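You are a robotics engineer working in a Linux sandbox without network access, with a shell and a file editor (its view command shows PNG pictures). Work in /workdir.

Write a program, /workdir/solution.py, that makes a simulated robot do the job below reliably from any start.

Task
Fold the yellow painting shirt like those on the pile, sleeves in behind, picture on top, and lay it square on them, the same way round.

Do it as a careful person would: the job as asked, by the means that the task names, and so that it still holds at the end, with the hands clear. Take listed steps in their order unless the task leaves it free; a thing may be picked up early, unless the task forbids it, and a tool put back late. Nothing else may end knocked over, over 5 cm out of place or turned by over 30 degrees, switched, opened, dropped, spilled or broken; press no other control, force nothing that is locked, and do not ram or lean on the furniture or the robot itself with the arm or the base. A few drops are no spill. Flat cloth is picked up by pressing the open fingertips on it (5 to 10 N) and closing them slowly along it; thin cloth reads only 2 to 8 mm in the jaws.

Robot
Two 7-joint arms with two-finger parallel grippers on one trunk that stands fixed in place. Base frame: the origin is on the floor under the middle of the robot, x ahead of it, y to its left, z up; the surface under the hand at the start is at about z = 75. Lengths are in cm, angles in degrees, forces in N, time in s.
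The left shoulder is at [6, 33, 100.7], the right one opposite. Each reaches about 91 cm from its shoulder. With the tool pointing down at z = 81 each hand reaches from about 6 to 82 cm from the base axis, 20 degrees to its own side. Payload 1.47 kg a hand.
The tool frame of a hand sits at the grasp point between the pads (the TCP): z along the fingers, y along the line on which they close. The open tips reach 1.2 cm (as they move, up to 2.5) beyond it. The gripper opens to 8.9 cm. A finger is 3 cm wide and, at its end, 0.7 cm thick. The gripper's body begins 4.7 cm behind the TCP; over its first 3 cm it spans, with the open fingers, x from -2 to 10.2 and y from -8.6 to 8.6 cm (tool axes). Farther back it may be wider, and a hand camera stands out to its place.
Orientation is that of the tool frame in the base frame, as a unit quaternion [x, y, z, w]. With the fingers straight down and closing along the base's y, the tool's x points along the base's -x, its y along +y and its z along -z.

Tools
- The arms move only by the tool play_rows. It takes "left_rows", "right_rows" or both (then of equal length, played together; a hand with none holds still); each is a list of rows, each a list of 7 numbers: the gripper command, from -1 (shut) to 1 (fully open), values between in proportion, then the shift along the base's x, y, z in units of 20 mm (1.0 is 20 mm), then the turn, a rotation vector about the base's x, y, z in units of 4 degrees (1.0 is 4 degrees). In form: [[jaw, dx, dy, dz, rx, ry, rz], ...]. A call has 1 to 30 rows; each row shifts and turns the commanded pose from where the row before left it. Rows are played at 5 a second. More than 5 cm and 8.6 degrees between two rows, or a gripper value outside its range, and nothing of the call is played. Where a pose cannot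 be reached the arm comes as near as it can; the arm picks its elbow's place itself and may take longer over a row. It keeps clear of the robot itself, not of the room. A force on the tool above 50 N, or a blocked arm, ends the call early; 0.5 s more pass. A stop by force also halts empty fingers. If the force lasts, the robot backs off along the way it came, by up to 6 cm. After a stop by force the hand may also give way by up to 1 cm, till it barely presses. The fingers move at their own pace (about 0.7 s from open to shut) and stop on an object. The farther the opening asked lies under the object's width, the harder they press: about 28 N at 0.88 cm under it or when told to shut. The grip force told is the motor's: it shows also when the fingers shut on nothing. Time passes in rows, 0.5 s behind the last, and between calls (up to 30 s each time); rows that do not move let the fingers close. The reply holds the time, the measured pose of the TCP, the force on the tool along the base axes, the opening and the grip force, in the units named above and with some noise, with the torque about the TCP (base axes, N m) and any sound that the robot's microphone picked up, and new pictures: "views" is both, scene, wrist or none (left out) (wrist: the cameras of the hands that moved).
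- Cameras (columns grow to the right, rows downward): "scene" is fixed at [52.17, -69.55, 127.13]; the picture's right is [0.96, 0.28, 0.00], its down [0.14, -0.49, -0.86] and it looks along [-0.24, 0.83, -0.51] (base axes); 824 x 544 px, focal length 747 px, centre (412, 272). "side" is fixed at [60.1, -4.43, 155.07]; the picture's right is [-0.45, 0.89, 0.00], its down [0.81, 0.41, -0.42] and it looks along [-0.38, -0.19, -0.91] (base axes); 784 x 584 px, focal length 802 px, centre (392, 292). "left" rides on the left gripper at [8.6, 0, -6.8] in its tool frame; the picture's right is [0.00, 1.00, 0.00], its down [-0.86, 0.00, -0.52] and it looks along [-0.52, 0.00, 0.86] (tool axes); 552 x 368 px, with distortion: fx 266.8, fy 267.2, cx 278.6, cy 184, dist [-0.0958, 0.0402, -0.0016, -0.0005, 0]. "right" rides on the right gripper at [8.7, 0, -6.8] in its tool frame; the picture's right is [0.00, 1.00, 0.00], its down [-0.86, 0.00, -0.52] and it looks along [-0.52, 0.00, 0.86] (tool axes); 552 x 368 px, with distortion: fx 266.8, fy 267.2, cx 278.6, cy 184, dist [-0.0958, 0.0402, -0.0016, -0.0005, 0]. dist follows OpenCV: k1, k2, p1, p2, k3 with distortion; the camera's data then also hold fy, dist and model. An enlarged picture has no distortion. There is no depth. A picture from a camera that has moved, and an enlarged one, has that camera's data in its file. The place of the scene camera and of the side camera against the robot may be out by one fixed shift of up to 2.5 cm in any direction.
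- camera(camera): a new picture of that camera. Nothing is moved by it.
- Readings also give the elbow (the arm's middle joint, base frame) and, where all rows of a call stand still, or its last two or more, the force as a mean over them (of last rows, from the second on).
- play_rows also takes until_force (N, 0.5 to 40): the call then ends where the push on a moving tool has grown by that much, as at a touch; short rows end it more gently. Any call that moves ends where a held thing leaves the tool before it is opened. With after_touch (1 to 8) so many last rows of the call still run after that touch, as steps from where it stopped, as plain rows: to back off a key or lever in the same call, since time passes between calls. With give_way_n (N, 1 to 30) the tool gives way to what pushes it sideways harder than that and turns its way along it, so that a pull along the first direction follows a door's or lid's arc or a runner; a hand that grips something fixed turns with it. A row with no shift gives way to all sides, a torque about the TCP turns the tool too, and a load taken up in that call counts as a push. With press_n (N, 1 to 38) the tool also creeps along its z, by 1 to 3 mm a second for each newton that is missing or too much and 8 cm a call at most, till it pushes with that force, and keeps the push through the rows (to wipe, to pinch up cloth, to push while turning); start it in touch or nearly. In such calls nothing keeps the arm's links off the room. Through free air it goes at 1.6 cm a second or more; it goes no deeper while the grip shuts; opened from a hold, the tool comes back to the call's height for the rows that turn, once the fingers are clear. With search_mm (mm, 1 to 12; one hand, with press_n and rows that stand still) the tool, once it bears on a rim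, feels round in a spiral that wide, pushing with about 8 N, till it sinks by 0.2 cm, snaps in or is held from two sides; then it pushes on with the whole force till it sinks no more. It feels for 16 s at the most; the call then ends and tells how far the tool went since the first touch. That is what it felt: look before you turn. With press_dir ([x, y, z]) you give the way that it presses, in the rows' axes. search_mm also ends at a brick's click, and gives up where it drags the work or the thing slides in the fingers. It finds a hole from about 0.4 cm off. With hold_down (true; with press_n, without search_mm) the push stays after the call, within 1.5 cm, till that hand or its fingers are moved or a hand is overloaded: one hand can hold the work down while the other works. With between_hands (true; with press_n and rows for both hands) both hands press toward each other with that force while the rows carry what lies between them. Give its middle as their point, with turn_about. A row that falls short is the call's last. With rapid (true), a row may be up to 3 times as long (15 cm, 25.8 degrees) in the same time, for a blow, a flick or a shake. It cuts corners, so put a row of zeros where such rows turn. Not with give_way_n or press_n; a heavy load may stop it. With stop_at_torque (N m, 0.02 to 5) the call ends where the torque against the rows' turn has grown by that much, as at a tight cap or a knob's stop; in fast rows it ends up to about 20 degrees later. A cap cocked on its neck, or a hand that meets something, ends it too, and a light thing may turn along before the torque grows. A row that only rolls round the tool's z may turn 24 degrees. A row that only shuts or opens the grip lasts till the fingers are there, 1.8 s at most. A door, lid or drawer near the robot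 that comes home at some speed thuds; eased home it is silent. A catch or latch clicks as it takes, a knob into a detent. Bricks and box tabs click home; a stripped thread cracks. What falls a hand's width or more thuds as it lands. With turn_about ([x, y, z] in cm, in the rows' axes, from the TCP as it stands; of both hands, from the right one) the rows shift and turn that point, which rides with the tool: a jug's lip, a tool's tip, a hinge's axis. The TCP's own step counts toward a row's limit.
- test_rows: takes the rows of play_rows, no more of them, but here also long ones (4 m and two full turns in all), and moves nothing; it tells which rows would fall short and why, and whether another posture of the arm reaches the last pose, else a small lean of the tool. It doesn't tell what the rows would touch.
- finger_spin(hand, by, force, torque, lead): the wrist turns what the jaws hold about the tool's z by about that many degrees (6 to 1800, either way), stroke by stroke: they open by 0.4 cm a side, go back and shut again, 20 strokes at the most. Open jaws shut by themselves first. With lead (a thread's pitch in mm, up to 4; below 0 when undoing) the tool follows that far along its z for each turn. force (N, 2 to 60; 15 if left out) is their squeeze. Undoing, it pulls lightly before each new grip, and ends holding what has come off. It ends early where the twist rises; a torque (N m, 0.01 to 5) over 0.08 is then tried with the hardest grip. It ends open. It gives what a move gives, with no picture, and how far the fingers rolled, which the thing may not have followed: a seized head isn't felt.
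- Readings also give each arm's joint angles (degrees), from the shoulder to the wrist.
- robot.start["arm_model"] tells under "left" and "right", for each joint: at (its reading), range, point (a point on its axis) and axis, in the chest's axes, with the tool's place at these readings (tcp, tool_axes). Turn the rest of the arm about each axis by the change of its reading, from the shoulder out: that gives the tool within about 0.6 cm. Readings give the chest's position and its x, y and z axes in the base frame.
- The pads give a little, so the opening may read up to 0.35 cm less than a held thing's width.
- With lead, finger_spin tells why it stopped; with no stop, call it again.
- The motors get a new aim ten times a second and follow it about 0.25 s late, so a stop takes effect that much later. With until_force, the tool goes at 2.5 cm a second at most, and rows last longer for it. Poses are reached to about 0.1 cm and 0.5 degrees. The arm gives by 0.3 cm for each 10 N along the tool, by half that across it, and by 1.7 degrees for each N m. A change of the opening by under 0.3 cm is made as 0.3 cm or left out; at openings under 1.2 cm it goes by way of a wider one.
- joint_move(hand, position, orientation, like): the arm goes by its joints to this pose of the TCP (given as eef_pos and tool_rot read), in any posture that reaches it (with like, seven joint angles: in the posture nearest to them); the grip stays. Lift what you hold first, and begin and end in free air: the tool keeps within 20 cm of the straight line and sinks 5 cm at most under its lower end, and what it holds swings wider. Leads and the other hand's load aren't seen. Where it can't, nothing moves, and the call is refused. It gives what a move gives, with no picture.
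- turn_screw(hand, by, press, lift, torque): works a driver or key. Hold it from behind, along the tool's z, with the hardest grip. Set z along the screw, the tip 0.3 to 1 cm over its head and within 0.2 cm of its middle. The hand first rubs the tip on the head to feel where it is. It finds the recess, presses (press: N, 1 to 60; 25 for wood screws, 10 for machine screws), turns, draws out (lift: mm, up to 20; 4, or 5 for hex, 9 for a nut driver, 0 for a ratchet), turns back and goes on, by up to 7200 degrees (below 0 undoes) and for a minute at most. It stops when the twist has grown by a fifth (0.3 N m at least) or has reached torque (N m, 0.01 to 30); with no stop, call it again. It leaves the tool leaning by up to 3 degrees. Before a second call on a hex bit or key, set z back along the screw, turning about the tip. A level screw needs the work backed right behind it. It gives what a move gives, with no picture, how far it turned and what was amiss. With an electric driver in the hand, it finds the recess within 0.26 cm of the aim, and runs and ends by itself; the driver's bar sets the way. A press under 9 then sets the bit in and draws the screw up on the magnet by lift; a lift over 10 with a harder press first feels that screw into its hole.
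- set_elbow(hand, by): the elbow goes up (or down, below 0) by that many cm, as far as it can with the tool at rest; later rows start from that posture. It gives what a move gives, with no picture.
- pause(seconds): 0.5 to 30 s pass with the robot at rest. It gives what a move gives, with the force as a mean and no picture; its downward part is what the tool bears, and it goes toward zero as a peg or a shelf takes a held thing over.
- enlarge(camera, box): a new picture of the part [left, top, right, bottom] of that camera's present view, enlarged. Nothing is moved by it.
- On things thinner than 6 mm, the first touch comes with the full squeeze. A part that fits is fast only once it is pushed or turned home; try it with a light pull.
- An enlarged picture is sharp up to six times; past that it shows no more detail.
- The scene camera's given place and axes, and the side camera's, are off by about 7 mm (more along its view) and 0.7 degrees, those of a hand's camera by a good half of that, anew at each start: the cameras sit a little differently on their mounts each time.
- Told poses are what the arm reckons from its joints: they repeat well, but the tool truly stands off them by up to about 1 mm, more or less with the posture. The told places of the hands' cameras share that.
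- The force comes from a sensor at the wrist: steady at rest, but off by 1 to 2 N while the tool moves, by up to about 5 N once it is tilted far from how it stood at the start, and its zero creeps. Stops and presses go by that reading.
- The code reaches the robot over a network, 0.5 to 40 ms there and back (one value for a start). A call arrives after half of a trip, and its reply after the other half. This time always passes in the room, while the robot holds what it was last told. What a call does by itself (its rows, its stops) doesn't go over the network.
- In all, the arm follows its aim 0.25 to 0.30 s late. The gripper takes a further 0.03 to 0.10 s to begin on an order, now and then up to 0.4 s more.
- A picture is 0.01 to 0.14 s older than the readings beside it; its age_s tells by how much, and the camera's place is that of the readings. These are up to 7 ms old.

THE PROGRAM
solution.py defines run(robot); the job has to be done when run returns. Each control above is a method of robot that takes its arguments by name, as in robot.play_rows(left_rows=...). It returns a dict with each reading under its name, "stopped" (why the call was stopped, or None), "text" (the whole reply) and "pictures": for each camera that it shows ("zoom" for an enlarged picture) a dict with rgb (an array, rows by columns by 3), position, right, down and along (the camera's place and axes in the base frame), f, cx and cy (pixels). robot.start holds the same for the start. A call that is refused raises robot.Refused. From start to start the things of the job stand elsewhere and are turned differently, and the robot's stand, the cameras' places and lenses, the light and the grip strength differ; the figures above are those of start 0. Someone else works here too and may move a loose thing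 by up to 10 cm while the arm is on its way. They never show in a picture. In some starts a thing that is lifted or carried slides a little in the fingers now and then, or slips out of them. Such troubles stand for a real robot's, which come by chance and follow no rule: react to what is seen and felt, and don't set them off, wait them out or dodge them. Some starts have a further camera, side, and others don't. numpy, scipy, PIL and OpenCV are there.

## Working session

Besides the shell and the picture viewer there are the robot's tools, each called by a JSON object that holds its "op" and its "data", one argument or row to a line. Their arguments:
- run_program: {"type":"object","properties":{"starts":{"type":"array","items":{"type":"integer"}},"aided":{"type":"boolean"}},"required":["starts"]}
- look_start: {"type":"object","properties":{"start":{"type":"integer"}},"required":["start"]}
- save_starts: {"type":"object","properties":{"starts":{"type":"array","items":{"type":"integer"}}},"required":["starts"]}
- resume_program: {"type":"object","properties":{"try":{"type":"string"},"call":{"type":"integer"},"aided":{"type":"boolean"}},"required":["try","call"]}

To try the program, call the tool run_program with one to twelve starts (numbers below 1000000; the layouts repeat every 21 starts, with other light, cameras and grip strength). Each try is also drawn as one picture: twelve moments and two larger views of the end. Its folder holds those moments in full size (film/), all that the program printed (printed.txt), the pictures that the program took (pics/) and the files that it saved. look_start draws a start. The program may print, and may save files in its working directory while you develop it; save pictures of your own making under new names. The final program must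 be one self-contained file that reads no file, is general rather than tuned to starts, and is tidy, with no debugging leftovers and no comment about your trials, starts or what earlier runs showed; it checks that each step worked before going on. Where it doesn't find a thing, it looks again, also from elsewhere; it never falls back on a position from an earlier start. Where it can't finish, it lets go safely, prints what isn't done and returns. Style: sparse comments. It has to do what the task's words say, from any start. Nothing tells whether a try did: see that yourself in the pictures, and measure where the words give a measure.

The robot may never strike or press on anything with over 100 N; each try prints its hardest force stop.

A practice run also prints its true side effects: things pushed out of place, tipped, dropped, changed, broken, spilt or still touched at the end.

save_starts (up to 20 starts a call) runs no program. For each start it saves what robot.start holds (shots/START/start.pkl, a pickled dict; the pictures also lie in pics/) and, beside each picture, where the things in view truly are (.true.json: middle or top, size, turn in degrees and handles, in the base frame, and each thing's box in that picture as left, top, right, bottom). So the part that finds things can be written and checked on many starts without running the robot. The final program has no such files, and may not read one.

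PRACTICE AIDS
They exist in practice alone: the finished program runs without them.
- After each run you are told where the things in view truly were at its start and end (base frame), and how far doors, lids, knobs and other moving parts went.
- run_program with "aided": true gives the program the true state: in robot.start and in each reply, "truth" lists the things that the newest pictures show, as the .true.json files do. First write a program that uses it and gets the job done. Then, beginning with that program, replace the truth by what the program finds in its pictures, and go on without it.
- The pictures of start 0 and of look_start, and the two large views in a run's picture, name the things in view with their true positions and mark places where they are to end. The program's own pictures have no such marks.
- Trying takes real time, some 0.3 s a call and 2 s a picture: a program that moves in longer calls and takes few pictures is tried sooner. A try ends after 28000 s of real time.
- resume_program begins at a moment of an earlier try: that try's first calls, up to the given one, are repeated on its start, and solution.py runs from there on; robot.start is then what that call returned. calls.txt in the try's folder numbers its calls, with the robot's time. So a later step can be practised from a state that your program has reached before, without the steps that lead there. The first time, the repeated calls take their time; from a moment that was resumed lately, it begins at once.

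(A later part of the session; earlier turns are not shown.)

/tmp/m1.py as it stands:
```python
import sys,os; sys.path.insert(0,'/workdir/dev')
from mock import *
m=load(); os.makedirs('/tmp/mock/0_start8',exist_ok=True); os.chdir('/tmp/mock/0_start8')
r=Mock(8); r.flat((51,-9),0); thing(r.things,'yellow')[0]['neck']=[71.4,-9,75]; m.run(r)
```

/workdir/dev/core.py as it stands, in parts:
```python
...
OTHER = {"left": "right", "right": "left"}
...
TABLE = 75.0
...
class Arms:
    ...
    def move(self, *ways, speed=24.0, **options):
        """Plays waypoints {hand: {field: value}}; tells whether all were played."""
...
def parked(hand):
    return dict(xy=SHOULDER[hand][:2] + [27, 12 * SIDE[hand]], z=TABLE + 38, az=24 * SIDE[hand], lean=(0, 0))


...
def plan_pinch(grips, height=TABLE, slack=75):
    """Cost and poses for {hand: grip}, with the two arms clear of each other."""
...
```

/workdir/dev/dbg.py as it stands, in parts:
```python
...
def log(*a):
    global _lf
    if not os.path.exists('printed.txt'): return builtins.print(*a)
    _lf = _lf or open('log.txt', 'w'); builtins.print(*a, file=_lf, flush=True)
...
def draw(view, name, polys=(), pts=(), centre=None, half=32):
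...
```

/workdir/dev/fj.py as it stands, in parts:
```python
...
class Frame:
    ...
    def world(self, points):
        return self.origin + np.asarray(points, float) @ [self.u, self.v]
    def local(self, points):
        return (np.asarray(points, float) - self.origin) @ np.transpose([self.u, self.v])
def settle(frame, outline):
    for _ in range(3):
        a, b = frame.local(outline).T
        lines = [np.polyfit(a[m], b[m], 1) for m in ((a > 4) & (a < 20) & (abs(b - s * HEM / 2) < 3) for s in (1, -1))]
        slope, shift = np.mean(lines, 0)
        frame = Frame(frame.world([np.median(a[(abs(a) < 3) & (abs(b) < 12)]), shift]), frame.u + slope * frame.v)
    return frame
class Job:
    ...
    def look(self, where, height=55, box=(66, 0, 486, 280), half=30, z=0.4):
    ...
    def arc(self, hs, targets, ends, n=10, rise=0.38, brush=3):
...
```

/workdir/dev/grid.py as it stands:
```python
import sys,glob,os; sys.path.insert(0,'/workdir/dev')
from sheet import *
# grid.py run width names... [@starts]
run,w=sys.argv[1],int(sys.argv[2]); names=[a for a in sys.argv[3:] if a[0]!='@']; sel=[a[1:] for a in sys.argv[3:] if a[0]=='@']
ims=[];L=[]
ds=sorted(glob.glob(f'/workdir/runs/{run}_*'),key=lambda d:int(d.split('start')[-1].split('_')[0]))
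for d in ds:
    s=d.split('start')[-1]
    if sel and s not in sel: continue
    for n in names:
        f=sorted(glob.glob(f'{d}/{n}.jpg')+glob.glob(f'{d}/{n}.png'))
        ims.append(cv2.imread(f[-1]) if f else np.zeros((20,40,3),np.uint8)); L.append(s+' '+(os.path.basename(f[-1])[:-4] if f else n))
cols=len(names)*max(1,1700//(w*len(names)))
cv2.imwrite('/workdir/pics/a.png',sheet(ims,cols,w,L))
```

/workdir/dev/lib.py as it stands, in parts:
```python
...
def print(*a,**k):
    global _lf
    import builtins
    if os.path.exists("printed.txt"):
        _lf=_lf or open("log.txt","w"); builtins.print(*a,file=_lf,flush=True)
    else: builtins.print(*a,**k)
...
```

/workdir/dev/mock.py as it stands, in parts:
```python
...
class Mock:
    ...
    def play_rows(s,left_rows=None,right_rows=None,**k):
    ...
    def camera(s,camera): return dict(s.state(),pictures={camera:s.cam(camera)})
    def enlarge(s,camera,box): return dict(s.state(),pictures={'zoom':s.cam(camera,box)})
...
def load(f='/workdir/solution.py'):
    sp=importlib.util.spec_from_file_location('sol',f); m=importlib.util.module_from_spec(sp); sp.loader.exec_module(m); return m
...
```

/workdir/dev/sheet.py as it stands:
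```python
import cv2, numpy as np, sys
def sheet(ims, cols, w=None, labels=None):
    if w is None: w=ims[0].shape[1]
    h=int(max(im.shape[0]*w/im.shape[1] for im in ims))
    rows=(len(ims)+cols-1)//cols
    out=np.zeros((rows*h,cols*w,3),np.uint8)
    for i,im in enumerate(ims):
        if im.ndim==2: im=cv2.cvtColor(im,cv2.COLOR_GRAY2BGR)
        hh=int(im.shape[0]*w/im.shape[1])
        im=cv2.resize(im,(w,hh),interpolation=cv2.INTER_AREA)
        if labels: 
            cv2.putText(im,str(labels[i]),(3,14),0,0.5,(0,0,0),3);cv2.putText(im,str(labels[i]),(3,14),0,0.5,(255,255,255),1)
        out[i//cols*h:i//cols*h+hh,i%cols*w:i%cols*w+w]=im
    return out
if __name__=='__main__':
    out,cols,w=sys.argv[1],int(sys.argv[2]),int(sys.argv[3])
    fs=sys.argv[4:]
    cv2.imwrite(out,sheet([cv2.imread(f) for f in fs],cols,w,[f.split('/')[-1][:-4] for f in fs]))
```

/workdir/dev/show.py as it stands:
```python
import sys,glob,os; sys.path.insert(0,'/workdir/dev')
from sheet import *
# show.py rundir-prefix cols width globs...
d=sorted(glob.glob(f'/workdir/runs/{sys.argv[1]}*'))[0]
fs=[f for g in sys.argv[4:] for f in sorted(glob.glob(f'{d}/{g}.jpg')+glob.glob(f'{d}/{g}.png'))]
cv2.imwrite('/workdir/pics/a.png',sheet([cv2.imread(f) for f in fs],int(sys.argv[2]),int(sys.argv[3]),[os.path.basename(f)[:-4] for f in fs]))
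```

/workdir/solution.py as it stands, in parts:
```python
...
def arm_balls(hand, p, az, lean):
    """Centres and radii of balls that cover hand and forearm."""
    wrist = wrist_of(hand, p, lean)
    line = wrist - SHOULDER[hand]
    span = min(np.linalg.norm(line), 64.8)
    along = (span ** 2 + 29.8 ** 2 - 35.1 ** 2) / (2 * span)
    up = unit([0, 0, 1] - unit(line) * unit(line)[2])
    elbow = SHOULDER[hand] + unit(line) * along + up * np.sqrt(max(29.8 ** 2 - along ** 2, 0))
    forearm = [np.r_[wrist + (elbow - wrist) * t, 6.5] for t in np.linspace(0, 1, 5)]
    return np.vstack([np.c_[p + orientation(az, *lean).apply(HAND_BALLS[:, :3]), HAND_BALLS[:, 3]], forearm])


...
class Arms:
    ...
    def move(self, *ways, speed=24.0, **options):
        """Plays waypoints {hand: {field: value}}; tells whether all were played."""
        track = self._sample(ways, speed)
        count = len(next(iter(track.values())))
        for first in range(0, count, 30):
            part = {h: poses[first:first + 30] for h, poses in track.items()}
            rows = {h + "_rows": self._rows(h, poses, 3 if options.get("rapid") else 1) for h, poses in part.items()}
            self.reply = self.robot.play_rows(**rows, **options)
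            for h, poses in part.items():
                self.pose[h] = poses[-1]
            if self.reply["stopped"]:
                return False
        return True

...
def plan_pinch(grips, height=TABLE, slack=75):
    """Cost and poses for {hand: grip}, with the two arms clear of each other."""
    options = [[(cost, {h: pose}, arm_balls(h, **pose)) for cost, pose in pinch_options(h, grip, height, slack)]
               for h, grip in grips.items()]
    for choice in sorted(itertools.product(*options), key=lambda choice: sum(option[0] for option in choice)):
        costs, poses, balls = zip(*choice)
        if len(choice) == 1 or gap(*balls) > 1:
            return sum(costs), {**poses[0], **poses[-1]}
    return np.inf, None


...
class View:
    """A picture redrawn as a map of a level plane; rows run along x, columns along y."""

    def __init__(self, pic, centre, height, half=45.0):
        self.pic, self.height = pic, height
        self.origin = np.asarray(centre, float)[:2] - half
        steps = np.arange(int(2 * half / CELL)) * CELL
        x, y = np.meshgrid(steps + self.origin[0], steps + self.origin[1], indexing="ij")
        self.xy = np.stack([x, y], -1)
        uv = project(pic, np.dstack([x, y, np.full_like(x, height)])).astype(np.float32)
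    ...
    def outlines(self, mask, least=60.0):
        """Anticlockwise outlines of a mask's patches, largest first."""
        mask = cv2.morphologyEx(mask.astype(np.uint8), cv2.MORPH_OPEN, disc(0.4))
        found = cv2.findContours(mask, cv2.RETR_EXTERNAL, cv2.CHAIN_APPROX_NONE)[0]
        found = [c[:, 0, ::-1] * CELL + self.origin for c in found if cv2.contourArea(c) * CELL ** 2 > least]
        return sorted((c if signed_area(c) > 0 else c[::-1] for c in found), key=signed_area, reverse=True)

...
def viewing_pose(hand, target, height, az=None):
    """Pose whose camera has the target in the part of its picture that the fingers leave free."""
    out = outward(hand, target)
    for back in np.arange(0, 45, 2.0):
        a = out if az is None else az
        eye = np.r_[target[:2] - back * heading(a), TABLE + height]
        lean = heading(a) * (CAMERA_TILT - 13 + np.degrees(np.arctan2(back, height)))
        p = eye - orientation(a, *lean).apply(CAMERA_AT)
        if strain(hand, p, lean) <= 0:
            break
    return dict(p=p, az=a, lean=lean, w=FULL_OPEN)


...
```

View /workdir/pics/a.png

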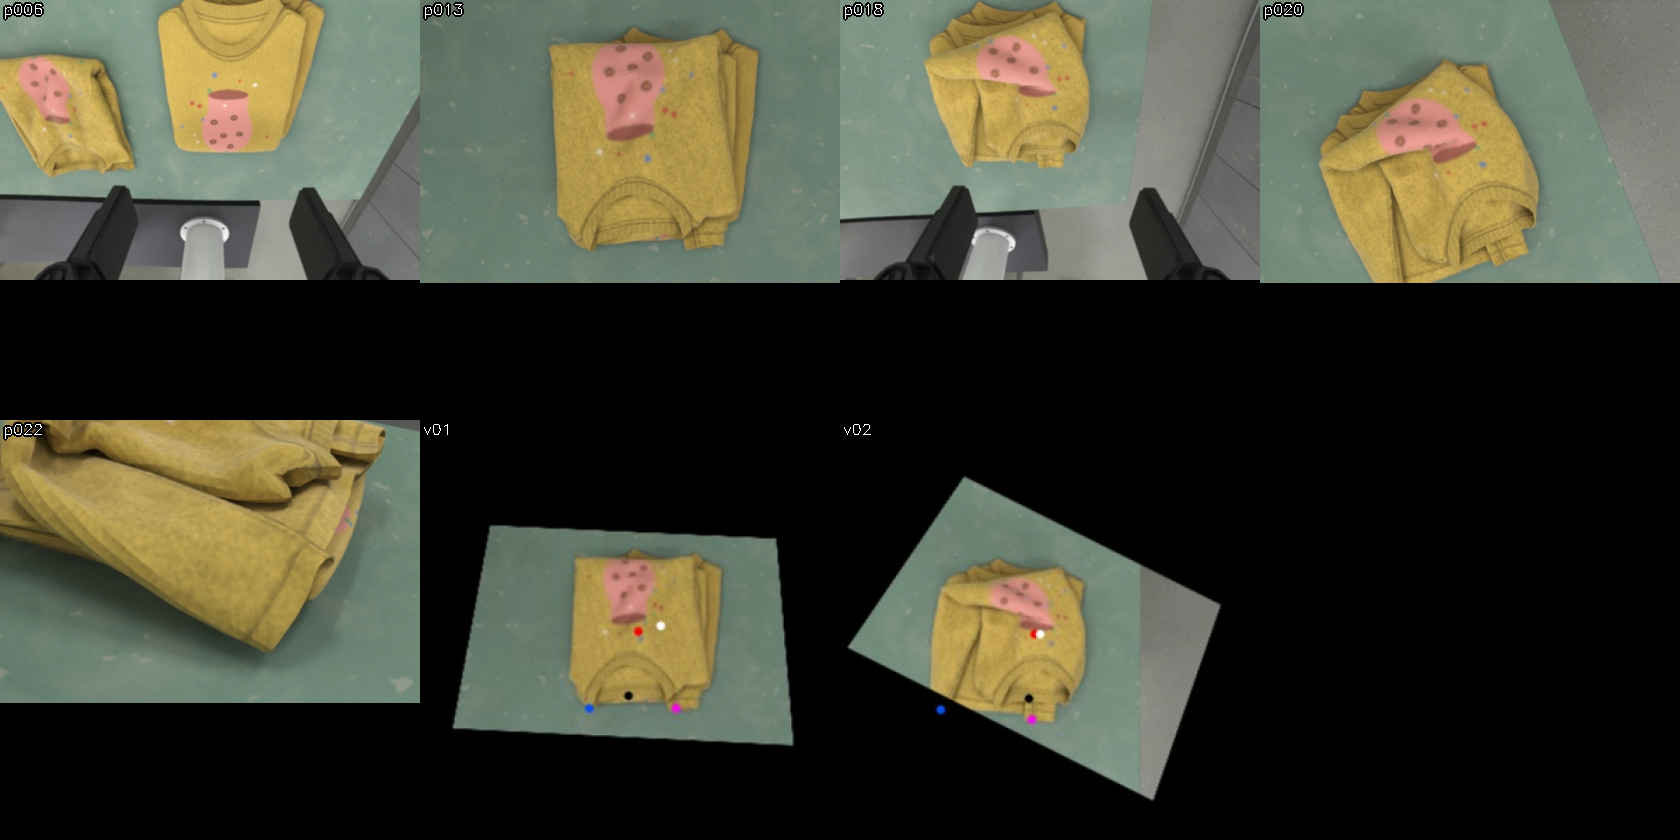

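```bash
cd /workdir; python3 - <<'EOF'
import pickle,numpy as np
D=pickle.load(open('shots/0/start.pkl','rb'))
print(D.keys()); print(D['arm_model']['right']['range'],D['arm_model']['left']['range'])
for n in range(21):
    D=pickle.load(open(f'shots/{n}/start.pkl','rb'))
    print(n,D['left_eef_pos'],np.round(D['left_joint angles']).astype(int),D['right_eef_pos'],np.round(D['right_joint angles']).astype(int),D['chest position'])
EOF
grep -h "e=[0-9][0-9]\|e=[2-9]" runs/008_*/log.txt | cut -c1-260 | head; head -12 runs/008_start7/log.txt | cut -c1-260; python3 dev/grid.py 008 330 survey
```

```text
dict_keys(['stopped', 'text', 'clock', 'left_eef_pos', 'left_tool_rot', 'left_force', 'left_ft_torque', 'left_gripper_width', 'left_gripper_force', 'left_joint angles', 'left_elbow', 'right_eef_pos', 'right_tool_rot', 'right_force', 'right_ft_torque', 'right_gripper_width', 'right_gripper_force', 'right_joint angles', 'right_elbow', 'chest position', 'chest axes', 'pictures', 'arm_model'])
[[-175.0, 175.0], [-116.0, 118.0], [-175.0, 175.0], [-3.0, 181.0], [-175.0, 175.0], [-95.0, 178.0], [-175.0, 175.0]] [[-175.0, 175.0], [-116.0, 118.0], [-175.0, 175.0], [-3.0, 181.0], [-175.0, 175.0], [-95.0, 178.0], [-175.0, 175.0]]
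0 [51.39, 1.27, 104.15] [  14   16   25   86   -7   80 -140] [40.07, -30.91, 105.05] [  61  -40  -42  127  -25   85 -151] [0.02, 0.0, 100.69]
1 [48.81, 9.29, 108.45] [  17    2   13   95    0   83 -150] [47.66, -33.51, 102.02] [  71  -28  -60  120  -24   76 -160] [0.02, -0.01, 100.7]
2 [53.74, 3.5, 104.2] [   6   19   32   83  -10   81 -142] [42.62, -32.11, 106.03] [-64 -38  48 122  27  86 155] [-0.01, -0.01, 100.71]
3 [40.16, 43.18, 105.71] [-66 -32  38 125  19  82 145] [49.21, 2.99, 104.85] [  31   17   11   82   -3   81 -138] [0.01, 0.01, 100.7]
4 [38.89, 4.85, 106.01] [  34   -9    6  111    1   78 -140] [44.79, -42.84, 103.6] [-68 -23  45 121  16  76 151] [-0.0, -0.01, 100.69]
5 [45.39, 9.05, 104.84] [  29   -4    2  108    0   76 -149] [42.65, -26.79, 111.5] [  90  -44  -51  110  -33  100 -137] [0.01, -0.0, 100.69]
6 [38.05, 9.22, 105.86] [  50  -16  -12  118   -3   78 -140] [45.09, -27.4, 102.8] [  90  -46  -60  121  -38   87 -138] [0.01, 0.01, 100.7]
7 [41.83, 19.75, 107.03] [  38  -20  -15  119   -5   80 -155] [41.16, -21.18, 103.07] [  80  -35  -48  126  -25   80 -138] [-0.03, -0.01, 100.7]
8 [38.35, 7.91, 106.59] [  40  -14   -2  115    0   79 -142] [42.6, -32.26, 102.29] [-65 -40  51 128  30  82 153] [0.01, 0.01, 100.69]
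9 [44.04, 14.11, 100.75] [  40  -10  -13  121   -2   69 -152] [41.47, -20.58, 102.51] [  80  -33  -48  126  -24   78 -138] [0.0, 0.02, 100.73]
10 [41.47, 33.64, 102.28] [  58  -38  -46  130  -27   80 -156] [39.05, -2.89, 107.5] [  36   -6    6  106    1   80 -138] [0.01, -0.01, 100.73]
11 [42.57, 32.31, 105.29] [  53  -31  -41  124  -20   82 -160] [45.67, -7.85, 101.62] [  27   -2    5  111    0   71 -148] [-0.0, 0.01, 100.7]
12 [46.28, 0.71, 105.26] [  24    8   15   94   -2   79 -140] [38.1, -35.3, 111.48] [-63 -42  37 118  24  96 149] [0.0, 0.01, 100.7]
13 [37.69, 10.51, 110.69] [  51  -17  -13  111   -4   86 -141] [36.82, -28.07, 108.59] [  72  -48  -39  125  -28   95 -139] [0.01, 0.01, 100.7]
14 [37.37, 11.61, 110.58] [  60  -20  -21  113   -7   86 -139] [42.58, -18.1, 105.57] [  83  -28  -49  118  -21   81 -139] [0.0, -0.0, 100.71]
15 [38.48, 7.25, 106.76] [  40  -13   -1  114    0   79 -141] [42.05, -19.4, 102.31] [  81  -30  -49  125  -23   77 -139] [-0.01, 0.01, 100.69]
16 [46.31, -0.58, 104.04] [  33    9    8   94   -1   77 -139] [45.09, -45.55, 100.7] [-75 -21  50 123  17  71 148] [0.01, 0.0, 100.7]
17 [36.87, 13.12, 108.81] [  61  -24  -22  118   -9   84 -139] [42.2, -19.05, 105.48] [  82  -30  -48  120  -22   82 -139] [-0.0, -0.01, 100.7]
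18 [45.81, 6.8, 102.7] [  28    0    6  108    0   73 -147] [48.09, -45.31, 109.83] [-60 -10  40 104   6  84 158] [0.01, 0.01, 100.71]
19 [45.11, 10.41, 101.34] [  27   -5    3  115    0   70 -150] [39.76, -23.64, 108.29] [  77  -38  -43  120  -25   90 -139] [0.01, -0.01, 100.7]
20 [40.38, 22.58, 109.89] [  78  -35  -43  116  -23   91 -140] [45.59, -8.07, 103.22] [  28   -2    4  109    0   74 -148] [-0.01, -0.01, 100.69]
#9 lay t=26.8(+3.4,21r) R=239 |l [ 59.9   3.7 120.6] e=10.5 F[-0.6 -3.4  0.4] w=0.4 J[5,15,29,69,-7,75,-44] |r [ 59.9 -29.1 120.8] e=10.7 F[0.1 3.4 0.1] w=0.48 J[6,15,-3,59,2,99,94] STOP stopped in row 9 (left hand): the force on the tool changed by as much as
#17 lay t=56.2(+4.2,18r) R=494 |l [ 60.    8.2 120.8] e=6.0 F[-0.5 -3.4  0.7] w=0.36 J[12,11,14,71,0,78,-66] |r [ 59.9 -33.9 120.8] e=5.9 F[-0.1  3.7 -0.2] w=0.32 J[12,16,-19,58,7,100,86] STOP stopped in row 12 (right hand): the force on the tool changed by as
#25 lay t=85.1(+2.3,20r) R=707 |l [ 59.8   2.  120.7] e=12.2 F[-0.2 -2.6  0.4] w=0.4 J[-5,20,48,66,-17,77,-49] |r [ 59.8 -27.4 120.6] e=12.4 F[ 0.1  3.1 -0.3] w=0.32 J[29,16,-32,60,10,98,88] STOP stopped in row 6 (left hand): the force on the tool changed by a
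#33 lay t=114.0(+2.7,14r) R=913 |l [ 59.9   8.1 120.8] e=6.2 F[-0.6 -3.4  0.8] w=0.4 J[-6,18,41,64,-12,84,-60] |r [ 59.9 -33.3 120.6] e=6.5 F[ 0.2  3.9 -0.4] w=0.36 J[38,24,-60,58,24,103,78] STOP stopped in row 8 (left hand): the force on the tool changed by a
#9 lay t=26.5(+2.4,23r) R=244 |l [ 59.8  11.6 120.6] e=14.3 F[ 0.3 -2.7 -0.1] w=0.35 J[-5,16,35,64,-10,87,81] |r [ 59.9 -13.7 120.6] e=14.4 F[ 0.1  2.6 -0.6] w=0.61 J[32,14,-17,64,6,89,112] STOP stopped in row 6 (left hand): the force on the tool changed by as
#17 lay t=57.2(+3.2,18r) R=494 |l [ 59.9  17.2 120.8] e=8.7 F[ 0.1 -2.6  0.1] w=0.38 J[19,12,-4,66,2,89,-76] |r [ 60.  -19.3 120.7] e=8.8 F[ 0.1  2.5 -0.3] w=0.64 J[40,16,-35,62,12,93,100] STOP stopped in row 9 (left hand): the force on the tool changed by as 
#25 lay t=85.9(+3.3,18r) R=697 |l [ 60.   18.8 120.7] e=7.1 F[ 0.3 -0.4  0.3] w=0.0 J[4,12,12,67,-1,89,106] |r [ 60.  -21.1 120.9] e=7.0 F[-0.1 -0.3 -0.4] w=0.32 J[55,21,-62,63,23,95,-90] STOP stopped in row 10 (left hand): the held thing left the tool; the co
#33 lay t=113.6(+2.0,17r) R=879 |l [ 59.9  14.9 120.4] e=11.0 F[ 0.  -3.5 -0.3] w=0.35 J[28,15,-13,62,5,90,106] |r [ 59.8 -16.9 120.8] e=11.2 F[0.  2.9 0.1] w=0.35 J[47,19,-43,60,16,94,-81] STOP stopped in row 5 (right hand): the force on the tool changed by a
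#9 lay t=27.4(+3.2,24r) R=266 |l [ 59.9  30.9 120.5] e=13.3 F[ 0.4 -1.7 -0.2] w=0.4 J[15,15,-18,61,6,98,68] |r [ 60.    3.4 120.6] e=13.2 F[-0.4  2.1 -0.2] w=0.64 J[14,16,25,71,-6,64,-18] STOP stopped in row 9 (left hand): the force on the tool changed by as m
#17 lay t=59.0(+6.1,21r) R=570 |l [ 60.1  42.1 121.1] e=2.1 F[ 0.   0.1 -0.7] w=0.44 J[11,20,-34,54,14,102,71] |r [ 60.   -7.9 121. ] e=1.9 F[-0.2 -0.2  0.3] w=0.0 J[42,6,-21,80,9,68,-66] STOP stopped in row 19 (right hand): the held thing left the tool; the c
#1 survey t=5.0(+5.0,22r) R=7 |l [ 46.   28.7 133.9] e=0.1 F[-0.2  0.  -0.3] w=8.89 J[9,-10,-2,68,0,103,0] |r [ 46.  -28.7 133.9] e=0.1 F[-0.1 -0.3 -0.3] w=8.89 J[41,-12,-26,68,-8,104,5] 
table 28.799999237060547 36.20000076293945 -25.0
#4 look t=8.3(+3.3,7r) R=15 |l [ 46.1   6.8 131.9] e=0.1 F[-0.4  0.1  0.3] w=8.89 J[21,4,13,57,-1,101,0] |r [ 33.1 -44.9 113. ] e=0.1 F[-0.3  0.   0.2] w=8.89 J[26,-41,-29,119,-19,98,24] 
LOOK 1 call 5 area 338 pink 0 (0.24, [[53.2, 2.1, 75.1], [50.0, 7.9, 75.1], [47.9, 11.6, 75.5], [57.9, -4.8, 75.1]], [51.8, 14.3, 75.1])
pinch {'left': (array([48.4, 14.6, 77.5]), 100, array([-0.,  0.])), 'right': (array([52.8, -6.6, 77.5]), -80, array([ 0., -0.]))}
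#6 pinch t=13.9(+5.6,21r) R=39 |l [48.5 14.5 77.8] e=0.2 F[ 0.2 -0.3  0.4] w=3.98 J[12,18,11,130,-7,33,129] |r [52.8 -6.7 77.8] e=0.1 F[-0.2  0.1  0.8] w=3.98 J[36,28,-7,113,6,40,105] 
#7 pinch t=22.8(+8.9,12r) R=157 |l [48.8 14.4 77.7] e=0.3 F[-0.5  0.7  8. ] w=0.62 J[12,18,11,130,-6,32,128] |r [52.9 -6.6 77.8] e=0.2 F[0.  0.  6.3] w=0.74 J[36,28,-7,112,6,39,105] 
#8 lay t=26.2(+3.4,10r) R=200 |l [ 59.8  15.9 120.5] e=0.5 F[-0.5  0.3 -0.4] w=0.39 J[11,19,10,55,-4,97,109] |r [ 59.9  -4.7 120.3] e=0.7 F[ 0.  -0.4 -0.2] w=0.62 J[35,20,-10,57,4,87,117] 
#9 lay t=29.6(+3.4,21r) R=238 |l [ 59.8  21.9 120.7] e=10.7 F[ 0.  -2.4 -0.2] w=0.39 J[5,13,8,63,-1,94,102] |r [ 59.9 -10.7 120.7] e=10.7 F[ 0.3  2.7 -0.2] w=0.59 J[31,13,-12,67,5,83,111] STOP stopped in row 9 (left hand): the force on the tool changed by as m
width 31.52018603882825
#11 lay t=34.5(+4.9,19r) R=303 |l [32.8 21.4 86.8] e=0.1 F[ 0.1  0.3 -0.5] w=4.95 J[11,-26,13,158,6,49,108] |r [ 32.7 -10.2  86.7] e=0.2 F[ 0.  -0.3 -0.2] w=5.03 J[42,-20,0,158,-7,33,138] 
#12 look t=39.0(+4.5,16r) R=311 |l [ 47.5   8.6 132. ] e=0.1 F[ 0.   0.1 -0.5] w=8.7 J[30,4,1,57,0,101,0] |r [ 33.  -44.9 113.1] e=0.2 F[ 0.2 -0.1  0.2] w=5.03 J[45,-51,-37,118,-29,105,36] 
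```

View /workdir/pics/a.png

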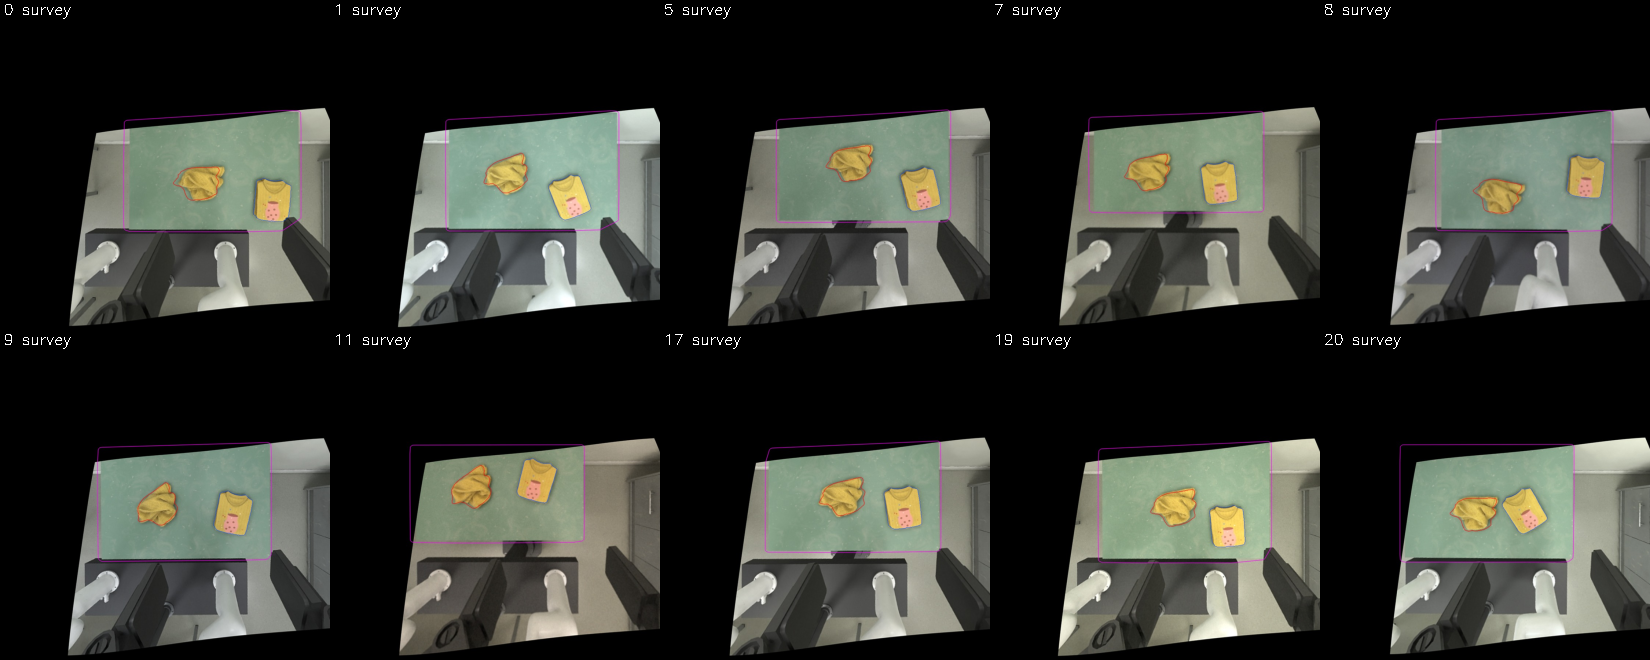

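```bash
cd /workdir; grep -h "^widths\|^G\|^pack" runs/01[124]_start8/log.txt | sed 's/np.float64//g' | cut -c1-300; cat > dev/f6.py <<'EOF'

def widths(f, c):
    p = f.local(c)
    log('widths', ' '.join(f"{k}:{p[abs(p[:, 0] - k) < .6, 1].min():.1f}/{p[abs(p[:, 0] - k) < .6, 1].max():.1f}" for k in range(2, 41, 4)), 'u', p[:, 0].min().round(1), p[:, 0].max().round(1))
@guarded
def run(robot):
    j = Job(robot); a = j.arms
    f = Frame([29.3, -9.8], [1, -0.01]); mid = f.world([21, 0])
    c = j.look(mid); f = settle(f, c); widths(f, c)
    W = 19.0; D = 3.0
    def fold(s, G, end, brush=3):
        h = 'left' if s > 0 else 'right'; T = G * [1, -1] + [0, W]; w = D + 1.0
        _, poses = plan_pinch({h: (f.world(G * [1, s]), -s * f.v)}, TABLE, 20); p = poses[h]
        sweep = np.r_[-s * f.v * w / 2, 0]
        a.move({h: dict(p, p=p['p'] - sweep + [0, 0, 6], w=w), OTHER[h]: parked(OTHER[h])}, {h: dict(by=[0, 0, -5.6]), 'speed': 14})
        a.move({h: {}, 'rows': 2}, {h: dict(w=0, by=sweep), 'rows': 4}, {h: {}, 'rows': 1}, press_n=7)
        j.arc([h], [f.world(T * [1, s])], [end], n=6 if G[1] < 14 else 10, brush=brush)
    for s in (1, -1):
        p = f.local(c) * [1, s]
        low = p[p[:, 0] < 6]; corner = low[np.argmax(low[:, 1] - 0.4 * low[:, 0])]
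        fold(s, corner + [2.5, -D], 0.7)
    c = j.look(mid); widths(f, c)
    for s in (1, -1):
        p = f.local(c) * [1, s]
        top = p[p[:, 0] > 20]; tip = top[top[:, 1] > top[:, 1].max() - 0.6].mean(0); log('tip', tip)
        fold(s, tip + [0, -D + 0.3], 1.0 if s > 0 else 2.0)
        c = j.look(mid); widths(f, c)
EOF
cat dev/core.py dev/dbg.py dev/fj.py dev/f6.py > solution.py; python3 /tmp/m1.py | grep -E '!!!|Error|EXC'
```

```text
G [[ 2.2 12.9]
widths [(2, (-15.5), (9.1)), (8, (-15.4), (9.2)), (14, (-15.6), (9.1)), (20, (-15.9), (8.9)), (26, (-20.6), (8.8)), (32, (-22.4), (8.8)), (38, (-18.3), (8.7))] u -1.3334327836024482 43.499004666793134
G [[ 2.1 12.5]
widths [(2, (-8.3), (9.7)), (8, (-8.6), (9.8)), (14, (-9.2), (9.5)), (20, (-9.3), (9.1)), (26, (-9.4), (9.0)), (32, (-10.0), (8.8)), (38, (-10.3), (8.5))] u -1.1858750959162143 43.499004666793134
pack [ 21.2 -10.1] [43.2  9.9]
pack [-0.9 -9.8] [19.9  9.6]
```

{"op": "resume_program", "data": {
  "try": "008_start8",
  "call": 36,
  "aided": true
}}

```text
start 8: the program ran to its end; ended at 168 s after 29 calls; force stops 0; side effects: none; picture: runs/020_start8/film.png
truly, at the start (base frame, cm): yellow painting shirt middle [38.5, -8.7, 77.6], its own corners (two of the hem, then the upper outer ends) [[39.9, -10.1, 75.1], [39.1, -3.4, 75.1], [38.5, 0.8, 75.5], [41.7, -18.1, 75.1]], the middle of its top edge [43.1, 1.8, 75.1], 24% lying open; folded painting shirt middle [48.8, -54.3, 78.1], turned -96.0 degrees; folded painting shirt middle [49.8, -54.6, 76.0], turned -99.0 degrees
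truly, at the end (base frame, cm): yellow painting shirt middle [50.5, -9.9, 75.7], its own corners (two of the hem, then the upper outer ends) [[30.0, -13.5, 76.7], [30.0, -7.1, 76.7], [56.0, -7.7, 75.7], [58.8, -10.6, 76.8]], the middle of its top edge [70.5, -9.4, 75.2], 58% lying open
```

```bash
cd /workdir; grep -v '^#' runs/020_start8/log.txt | cut -c1-320; python3 dev/show.py 020 4 420 'v0*'
```

```text
LOOK 1 call 3 {'corners': [[29.9, 6.2, 75.9], [30.0, -25.1, 76.0], [64.5, -30.6, 76.1], [65.6, 9.2, 75.6]], 'top_z': 78.0, 'own_corners': [[30.6, -25.4, 75.3], [29.9, 6.2, 75.9], [60.0, 10.2, 75.1], [61.7, -29.5, 75.1]], 'lies_open': 0.96, 'neck': [71.4, -9.3, 75.2]}
widths 2:-16.1/16.4 6:-16.0/16.0 10:-16.0/16.0 14:-16.1/16.1 18:-16.1/16.1 22:-16.3/16.2 26:-20.0/20.0 30:-22.6/21.2 34:-21.7/20.7 38:-17.9/17.9 u -0.2 43.5
LOOK 2 call 15 {'corners': [[28.6, -19.8, 75.2], [61.9, -30.4, 76.2], [71.8, -3.8, 75.2], [28.1, -1.3, 75.8]], 'top_z': 78.0, 'own_corners': [[29.7, -13.4, 76.4], [29.9, -7.0, 76.9], [56.8, 9.4, 75.1], [59.3, -29.2, 75.1]], 'lies_open': 0.78, 'neck': [70.5, -9.3, 75.2]}
widths 2:-10.3/8.8 6:-10.4/9.6 10:-11.0/10.2 14:-12.3/11.1 18:-13.7/11.3 22:-15.0/16.8 26:-21.0/19.8 30:-21.6/20.0 34:-20.5/18.9 38:-14.5/14.7 u -1.3 42.5
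tip [29.1 20. ]
LOOK 3 call 22 {'corners': [[28.6, -19.8, 75.2], [61.9, -30.4, 76.1], [70.2, -1.6, 75.4], [28.1, -1.3, 75.8]], 'top_z': 78.7, 'own_corners': [[29.7, -13.4, 76.4], [30.0, -7.1, 76.7], [56.3, -10.6, 76.0], [59.3, -29.2, 75.1]], 'lies_open': 0.69, 'neck': [70.6, -9.4, 75.2]}
widths 2:-10.3/8.8 6:-10.4/9.6 10:-11.0/10.4 14:-12.3/10.9 18:-13.7/10.7 22:-15.0/10.8 26:-21.0/10.6 30:-21.6/10.2 34:-20.3/9.7 38:-14.5/9.1 u -1.3 42.7
tip [28.4 21.7]
LOOK 4 call 29 {'corners': [[28.1, -1.3, 75.8], [28.6, -19.8, 75.3], [68.8, -18.9, 76.1], [70.2, -1.6, 75.4]], 'top_z': 78.1, 'own_corners': [[30.0, -13.5, 76.7], [30.0, -7.1, 76.7], [56.0, -7.7, 75.7], [58.8, -10.6, 76.8]], 'lies_open': 0.58, 'neck': [70.5, -9.4, 75.2]}
widths 2:-10.3/8.8 6:-10.6/9.6 10:-11.2/10.4 14:-11.3/10.9 18:-10.9/10.9 22:-10.9/10.8 26:-10.8/10.6 30:-10.8/10.2 34:-10.7/9.7 38:-10.3/9.1 u -1.3 42.7
```

View /workdir/pics/a.png

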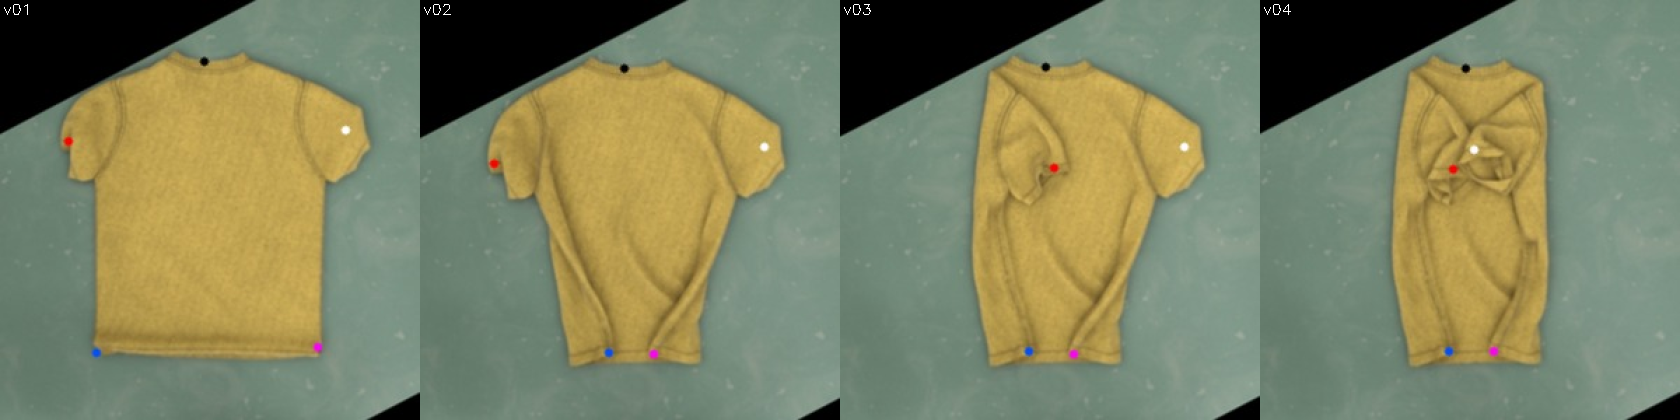

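```bash
cd /workdir; cp dev/core.py dev/core_old.py; cat > dev/core.py <<'EOF'
"""Spreads the crumpled shirt face down, folds it and lays it on the pile. Lengths in cm, angles in degrees."""
import itertools

import cv2
import numpy as np
from scipy.spatial.transform import Rotation

HANDS = ("left", "right")
SIDE = {"left": 1, "right": -1}
OTHER = {"left": "right", "right": "left"}
SHOULDER = {h: np.array([6.0, 33.0 * SIDE[h], 100.7]) for h in HANDS}
WRIST_SPAN = (22.5, 62.5)
FULL_OPEN = 8.9
TIP = 2.45

# In tool axes, from the shut fingertips.
CAMERA_AT = np.array([8.65, 0.0, -9.25])
CAMERA_TILT = 31.1
HAND_CORNERS = np.array([[-2, 7, -7], [-2, -7, -7], [4, 7, -7], [4, -7, -7], [11, 2, -8], [11, -2, -8], [-6, 0, -11]])
HAND_BALLS = np.array([[0, 0, -2.5, 3], [0, 4.5, -7.5, 3], [0, -4.5, -7.5, 3], [8.7, 0, -10, 3], [-4, 0, -13.5, 3],
                       [0, 0, -12.5, 5.5], [0, 0, -20.5, 5.5], [0, 0, -28.5, 6.5]])

TABLE = 75.0
HEM = 31.6
LENGTH = 43.5
BITE = 3.0
CELL = 0.2


class Trouble(Exception):
    """A step did not work out."""


# ---------------------------------------------------------------- geometry

def unit(v):
    v = np.asarray(v, float)
    return v / max(np.linalg.norm(v), 1e-9)


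def heading(deg):
    return np.array([np.cos(np.radians(deg)), np.sin(np.radians(deg))])


def bearing(v):
    return float(np.degrees(np.arctan2(v[1], v[0])))


def wrap(deg, period=360):
    return (deg + period / 2) % period - period / 2


def dist(a, b):
    return float(np.linalg.norm(np.subtract(a, b)))


def signed_area(polygon):
    x, y = np.asarray(polygon).T
    return float(x @ np.roll(y, -1) - y @ np.roll(x, -1)) / 2


def centroid(polygon):
    m = cv2.moments(np.asarray(polygon, np.float32))
    return np.array([m["m10"], m["m01"]]) / m["m00"]


def depth_in(polygon, point):
    return cv2.pointPolygonTest(np.asarray(polygon, np.float32), (float(point[0]), float(point[1])), True)


def hull(points):
    return cv2.convexHull(np.asarray(points, np.float32))[:, 0].astype(float)


def overlap(a, b):
    return cv2.intersectConvexConvex(np.float32(a), np.float32(b))[0] > 0


class Frame:
    """A place on the table with a size: u points to the collar, v to the left of that."""

    def __init__(self, origin, turn, size=(0, 0)):
        self.origin, self.turn, self.size = np.asarray(origin, float), turn, np.asarray(size, float)
        self.u, self.v = heading(turn), heading(turn + 90)

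    def world(self, points):
        return self.origin + np.asarray(points, float) @ [self.u, self.v]

    def local(self, points):
        return (np.asarray(points, float) - self.origin) @ np.transpose([self.u, self.v])

    def corners(self, margin=0.0):
        return self.world(np.array([(1, 1), (-1, 1), (-1, -1), (1, -1)]) * (self.size / 2 + margin))

    def pushed(self, way, length, turn):
        chord = length * np.sinc(turn / 360) * heading(self.turn + way + turn / 2)
        return Frame(self.origin + chord, self.turn + turn, self.size)


# ---------------------------------------------------------------- arms
# A pose is [x, y, z, az, tx, ty, opening]: the place of the shut fingertips, the bearing of the hand's
# camera side, and the lean by which the fingertips swing away from straight down.

def orientation(az, tx=0.0, ty=0.0):
    return Rotation.from_rotvec([ty, -tx, 0], degrees=True) * Rotation.from_euler("ZX", [az, 180], degrees=True)


def finger_axis(lean):
    size = np.radians(np.linalg.norm(lean))
    return np.r_[unit(lean) * np.sin(size), -np.cos(size)]


def outward(hand, p):
    return bearing(np.asarray(p)[:2] - SHOULDER[hand][:2])


def radius(hand, p):
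    return dist(np.asarray(p)[:2], SHOULDER[hand][:2])


def wrist_of(hand, p, lean):
    z = finger_axis(lean)
    arm = np.asarray(p) - SHOULDER[hand] - 27.15 * z
    return SHOULDER[hand] + arm - 7.6 * unit(arm - z * (arm @ z))


def strain(hand, p, lean):
    """By how much a pose puts the wrist too far from the shoulder, or (below 0) too near."""
    span = dist(wrist_of(hand, p, lean), SHOULDER[hand])
    return span - np.clip(span, *WRIST_SPAN)


def within_reach(hand, pose):
    """The pose, leant as far as the arm needs to get there, with the hand's body clear of the table."""
    pose = pose.copy()
    out = heading(outward(hand, pose))
    now = strain(hand, pose[:3], pose[4:6])
    while now and np.linalg.norm(pose[4:6]) < 75:
        lean = pose[4:6] + np.sign(now) * out
        then = strain(hand, pose[:3], lean)
        if abs(then) >= abs(now):
            break
        pose[4:6], now = lean, then
    pose[2] = max(pose[2], TABLE + 0.7 - orientation(*pose[3:6]).apply(HAND_CORNERS)[:, 2].min())
    return pose


def arm_balls(hand, p, az, lean):
    """Centres and radii of balls that cover hand and forearm."""
    wrist = wrist_of(hand, p, lean)
    line = wrist - SHOULDER[hand]
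    span = min(np.linalg.norm(line), 64.8)
    along = (span ** 2 + 29.8 ** 2 - 35.1 ** 2) / (2 * span)
    up = unit([0, 0, 1] - unit(line) * unit(line)[2])
    elbow = SHOULDER[hand] + unit(line) * along + up * np.sqrt(max(29.8 ** 2 - along ** 2, 0))
    forearm = [np.r_[wrist + (elbow - wrist) * t, 6.5] for t in np.linspace(0, 1, 5)]
    return np.vstack([np.c_[p + orientation(az, *lean).apply(HAND_BALLS[:, :3]), HAND_BALLS[:, 3]], forearm])


def gap(balls, others):
    apart = np.linalg.norm(balls[:, None, :3] - others[:, :3], axis=2)
    return float(np.min(apart - balls[:, 3:] - others[:, 3]))


def each(hands, **fields):
    return {h: dict(fields) for h in hands}


def parked(hand):
    return dict(p=np.r_[SHOULDER[hand][:2] + [32, 12 * SIDE[hand]], TABLE + 34], az=20 * SIDE[hand], lean=(0, 0))


def viewing_pose(hand, target, height):
    """Pose whose camera has the target in the part of its picture that the fingers leave free."""
    az = outward(hand, target)
    for back in np.arange(0, 45, 2.0):
        eye = np.r_[target[:2] - back * heading(az), TABLE + height]
        lean = heading(az) * (CAMERA_TILT - 13 + np.degrees(np.arctan2(back, height)))
        p = eye - orientation(az, *lean).apply(CAMERA_AT)
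        if strain(hand, p, lean) <= 0:
            break
    return dict(p=p, az=az, lean=lean, w=FULL_OPEN)


class Arms:
    FIELDS = {"p": slice(0, 3), "xy": slice(0, 2), "z": 2, "az": 3, "lean": slice(4, 6), "w": 6}

    def __init__(self, robot):
        self.robot = robot
        self.reply = robot.start
        self.pose = {}
        for h in HANDS:
            self._read_pose(h)

    def _read_pose(self, hand):
        z = self.rotation(hand).as_matrix()[:, 2]
        lean = unit(z[:2]) * np.degrees(np.arccos(np.clip(-z[2], -1, 1)))
        upright = Rotation.from_rotvec([-lean[1], lean[0], 0], degrees=True) * self.rotation(hand)
        wound = outward(hand, self.tip(hand)) + SIDE[hand] * self.reply[hand + "_joint angles"][6]
        az = wound + wrap(bearing(upright.as_matrix()[:, 0]) - wound)
        opening = 0.0 if self.reply[hand + "_gripper_force"] > 5 else self.reply[hand + "_gripper_width"]
        self.pose[hand] = np.r_[self.tip(hand), az, lean, opening]

    def rotation(self, hand):
        return Rotation.from_quat(self.reply[hand + "_tool_rot"])

    def tip(self, hand):
        return self.reply[hand + "_eef_pos"] + self.rotation(hand).apply([0, 0, TIP])

    def holds(self, hand):
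        return self.pose[hand][6] < 0.1 and self.reply[hand + "_gripper_width"] > 0.15

    def _sample(self, ways, speed, spin):
        hands = [h for h in HANDS if any(h in way for way in ways)]
        now = {h: np.r_[self.tip(h), self.pose[h][3:]] for h in hands}
        track = {h: [] for h in hands}
        for way in ways:
            goal = {h: now[h].copy() for h in hands}
            for h in hands:
                for key, value in way.get(h, {}).items():
                    if key == "by":
                        goal[h][:3] += value
                    else:
                        goal[h][self.FIELDS[key]] = value
            count = way.get("rows", 1)
            if "rows" not in way:
                for h in hands:
                    change = within_reach(h, goal[h]) - within_reach(h, now[h])
                    seconds = max(np.linalg.norm(change[:3]) / way.get("speed", speed), np.linalg.norm(change[3:6]) / spin)
                    count = max(count, int(np.ceil(5 * seconds)))
            for h in hands:
                track[h] += [within_reach(h, now[h] + (goal[h] - now[h]) * (i + 1) / count) for i in range(count)]
            now = goal
        return track

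    def _rows(self, hand, poses, scale):
        p, turn = np.array(self.reply[hand + "_eef_pos"], float), self.rotation(hand)
        rows = []
        for pose in poses:
            shift = pose[:3] - TIP * finger_axis(pose[4:6]) - p
            shift *= min(1, scale * 4.95 / max(1e-6, np.linalg.norm(shift)))
            spin = (orientation(*pose[3:6]) * turn.inv()).as_rotvec(degrees=True)
            spin *= min(1, scale * 8.55 / max(1e-6, np.linalg.norm(spin)))
            jaw = np.clip(2 * pose[6] / FULL_OPEN - 1, -1, 1)
            rows.append([float(v) for v in (jaw, *shift / 2, *spin / 4)])
            p, turn = p + shift, Rotation.from_rotvec(spin, degrees=True) * turn
        return rows

    def move(self, *ways, speed=23.0, **options):
        """Plays waypoints {hand: {field: value}}; tells whether all were played."""
        scale = 2 if options.get("rapid") else 1
        track = self._sample(ways, speed, 39 * scale)
        for first in range(0, len(next(iter(track.values()))), 30):
            part = {h: poses[first:first + 30] for h, poses in track.items()}
            rows = {h + "_rows": self._rows(h, poses, scale) for h, poses in part.items()}
            self.reply = self.robot.play_rows(**rows, **options)
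            for h, poses in part.items():
                self.pose[h] = poses[-1]
                if self.reply["stopped"]:
                    self._read_pose(h)
            if self.reply["stopped"]:
                return False
        return True

    def _straighten(self, hand, pose):
        """Goes to a pose by the joints, in the plain elbow-up posture."""
        out = outward(hand, pose)
        like = [-SIDE[hand] * out, -10, 0, 100, 0, 80, SIDE[hand] * (pose[3] - out)]
        try:
            self.reply = self.robot.joint_move(
                hand=hand, position=(pose[:3] - TIP * finger_axis(pose[4:6])).tolist(),
                orientation=orientation(*pose[3:6]).as_quat().tolist(), like=[float(v) for v in like])
        except self.robot.Refused:
            return
        self._read_pose(hand)

    def fly(self, poses):
        """Brings empty hands to poses through free air."""
        for h in poses:
            joints = self.reply[h + "_joint angles"]
            if max(abs(joints[0]) - 40, abs(joints[2]), abs(joints[4])) > 85:
                self.move({h: parked(h)}, speed=35, rapid=True)
                self._straighten(h, self.pose[h])
        for _ in range(3):
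            if self.move(poses, speed=35, rapid=True) and all(dist(self.tip(h), self.pose[h][:3]) < 1.5 for h in poses):
                return
            for h in poses:
                self._read_pose(h)
            self.move(each(poses, by=[0, 0, 5]), {h: parked(h) for h in poses})
            for h in poses:
                self._straighten(h, self.pose[h])
        raise Trouble("an arm does not get to its place")

    def picture(self, hand, box=None):
        if box is None:
            return self.robot.camera(camera=hand)["pictures"][hand]
        return self.robot.enlarge(camera=hand, box=list(box))["pictures"]["zoom"]


def pinch_options(hand, grip, slack, wall, facing):
    """Poses in which the shut fingertips stand on a grip (spot, way inward), with their cost."""
    spot, inward = grip
    out = outward(hand, spot)
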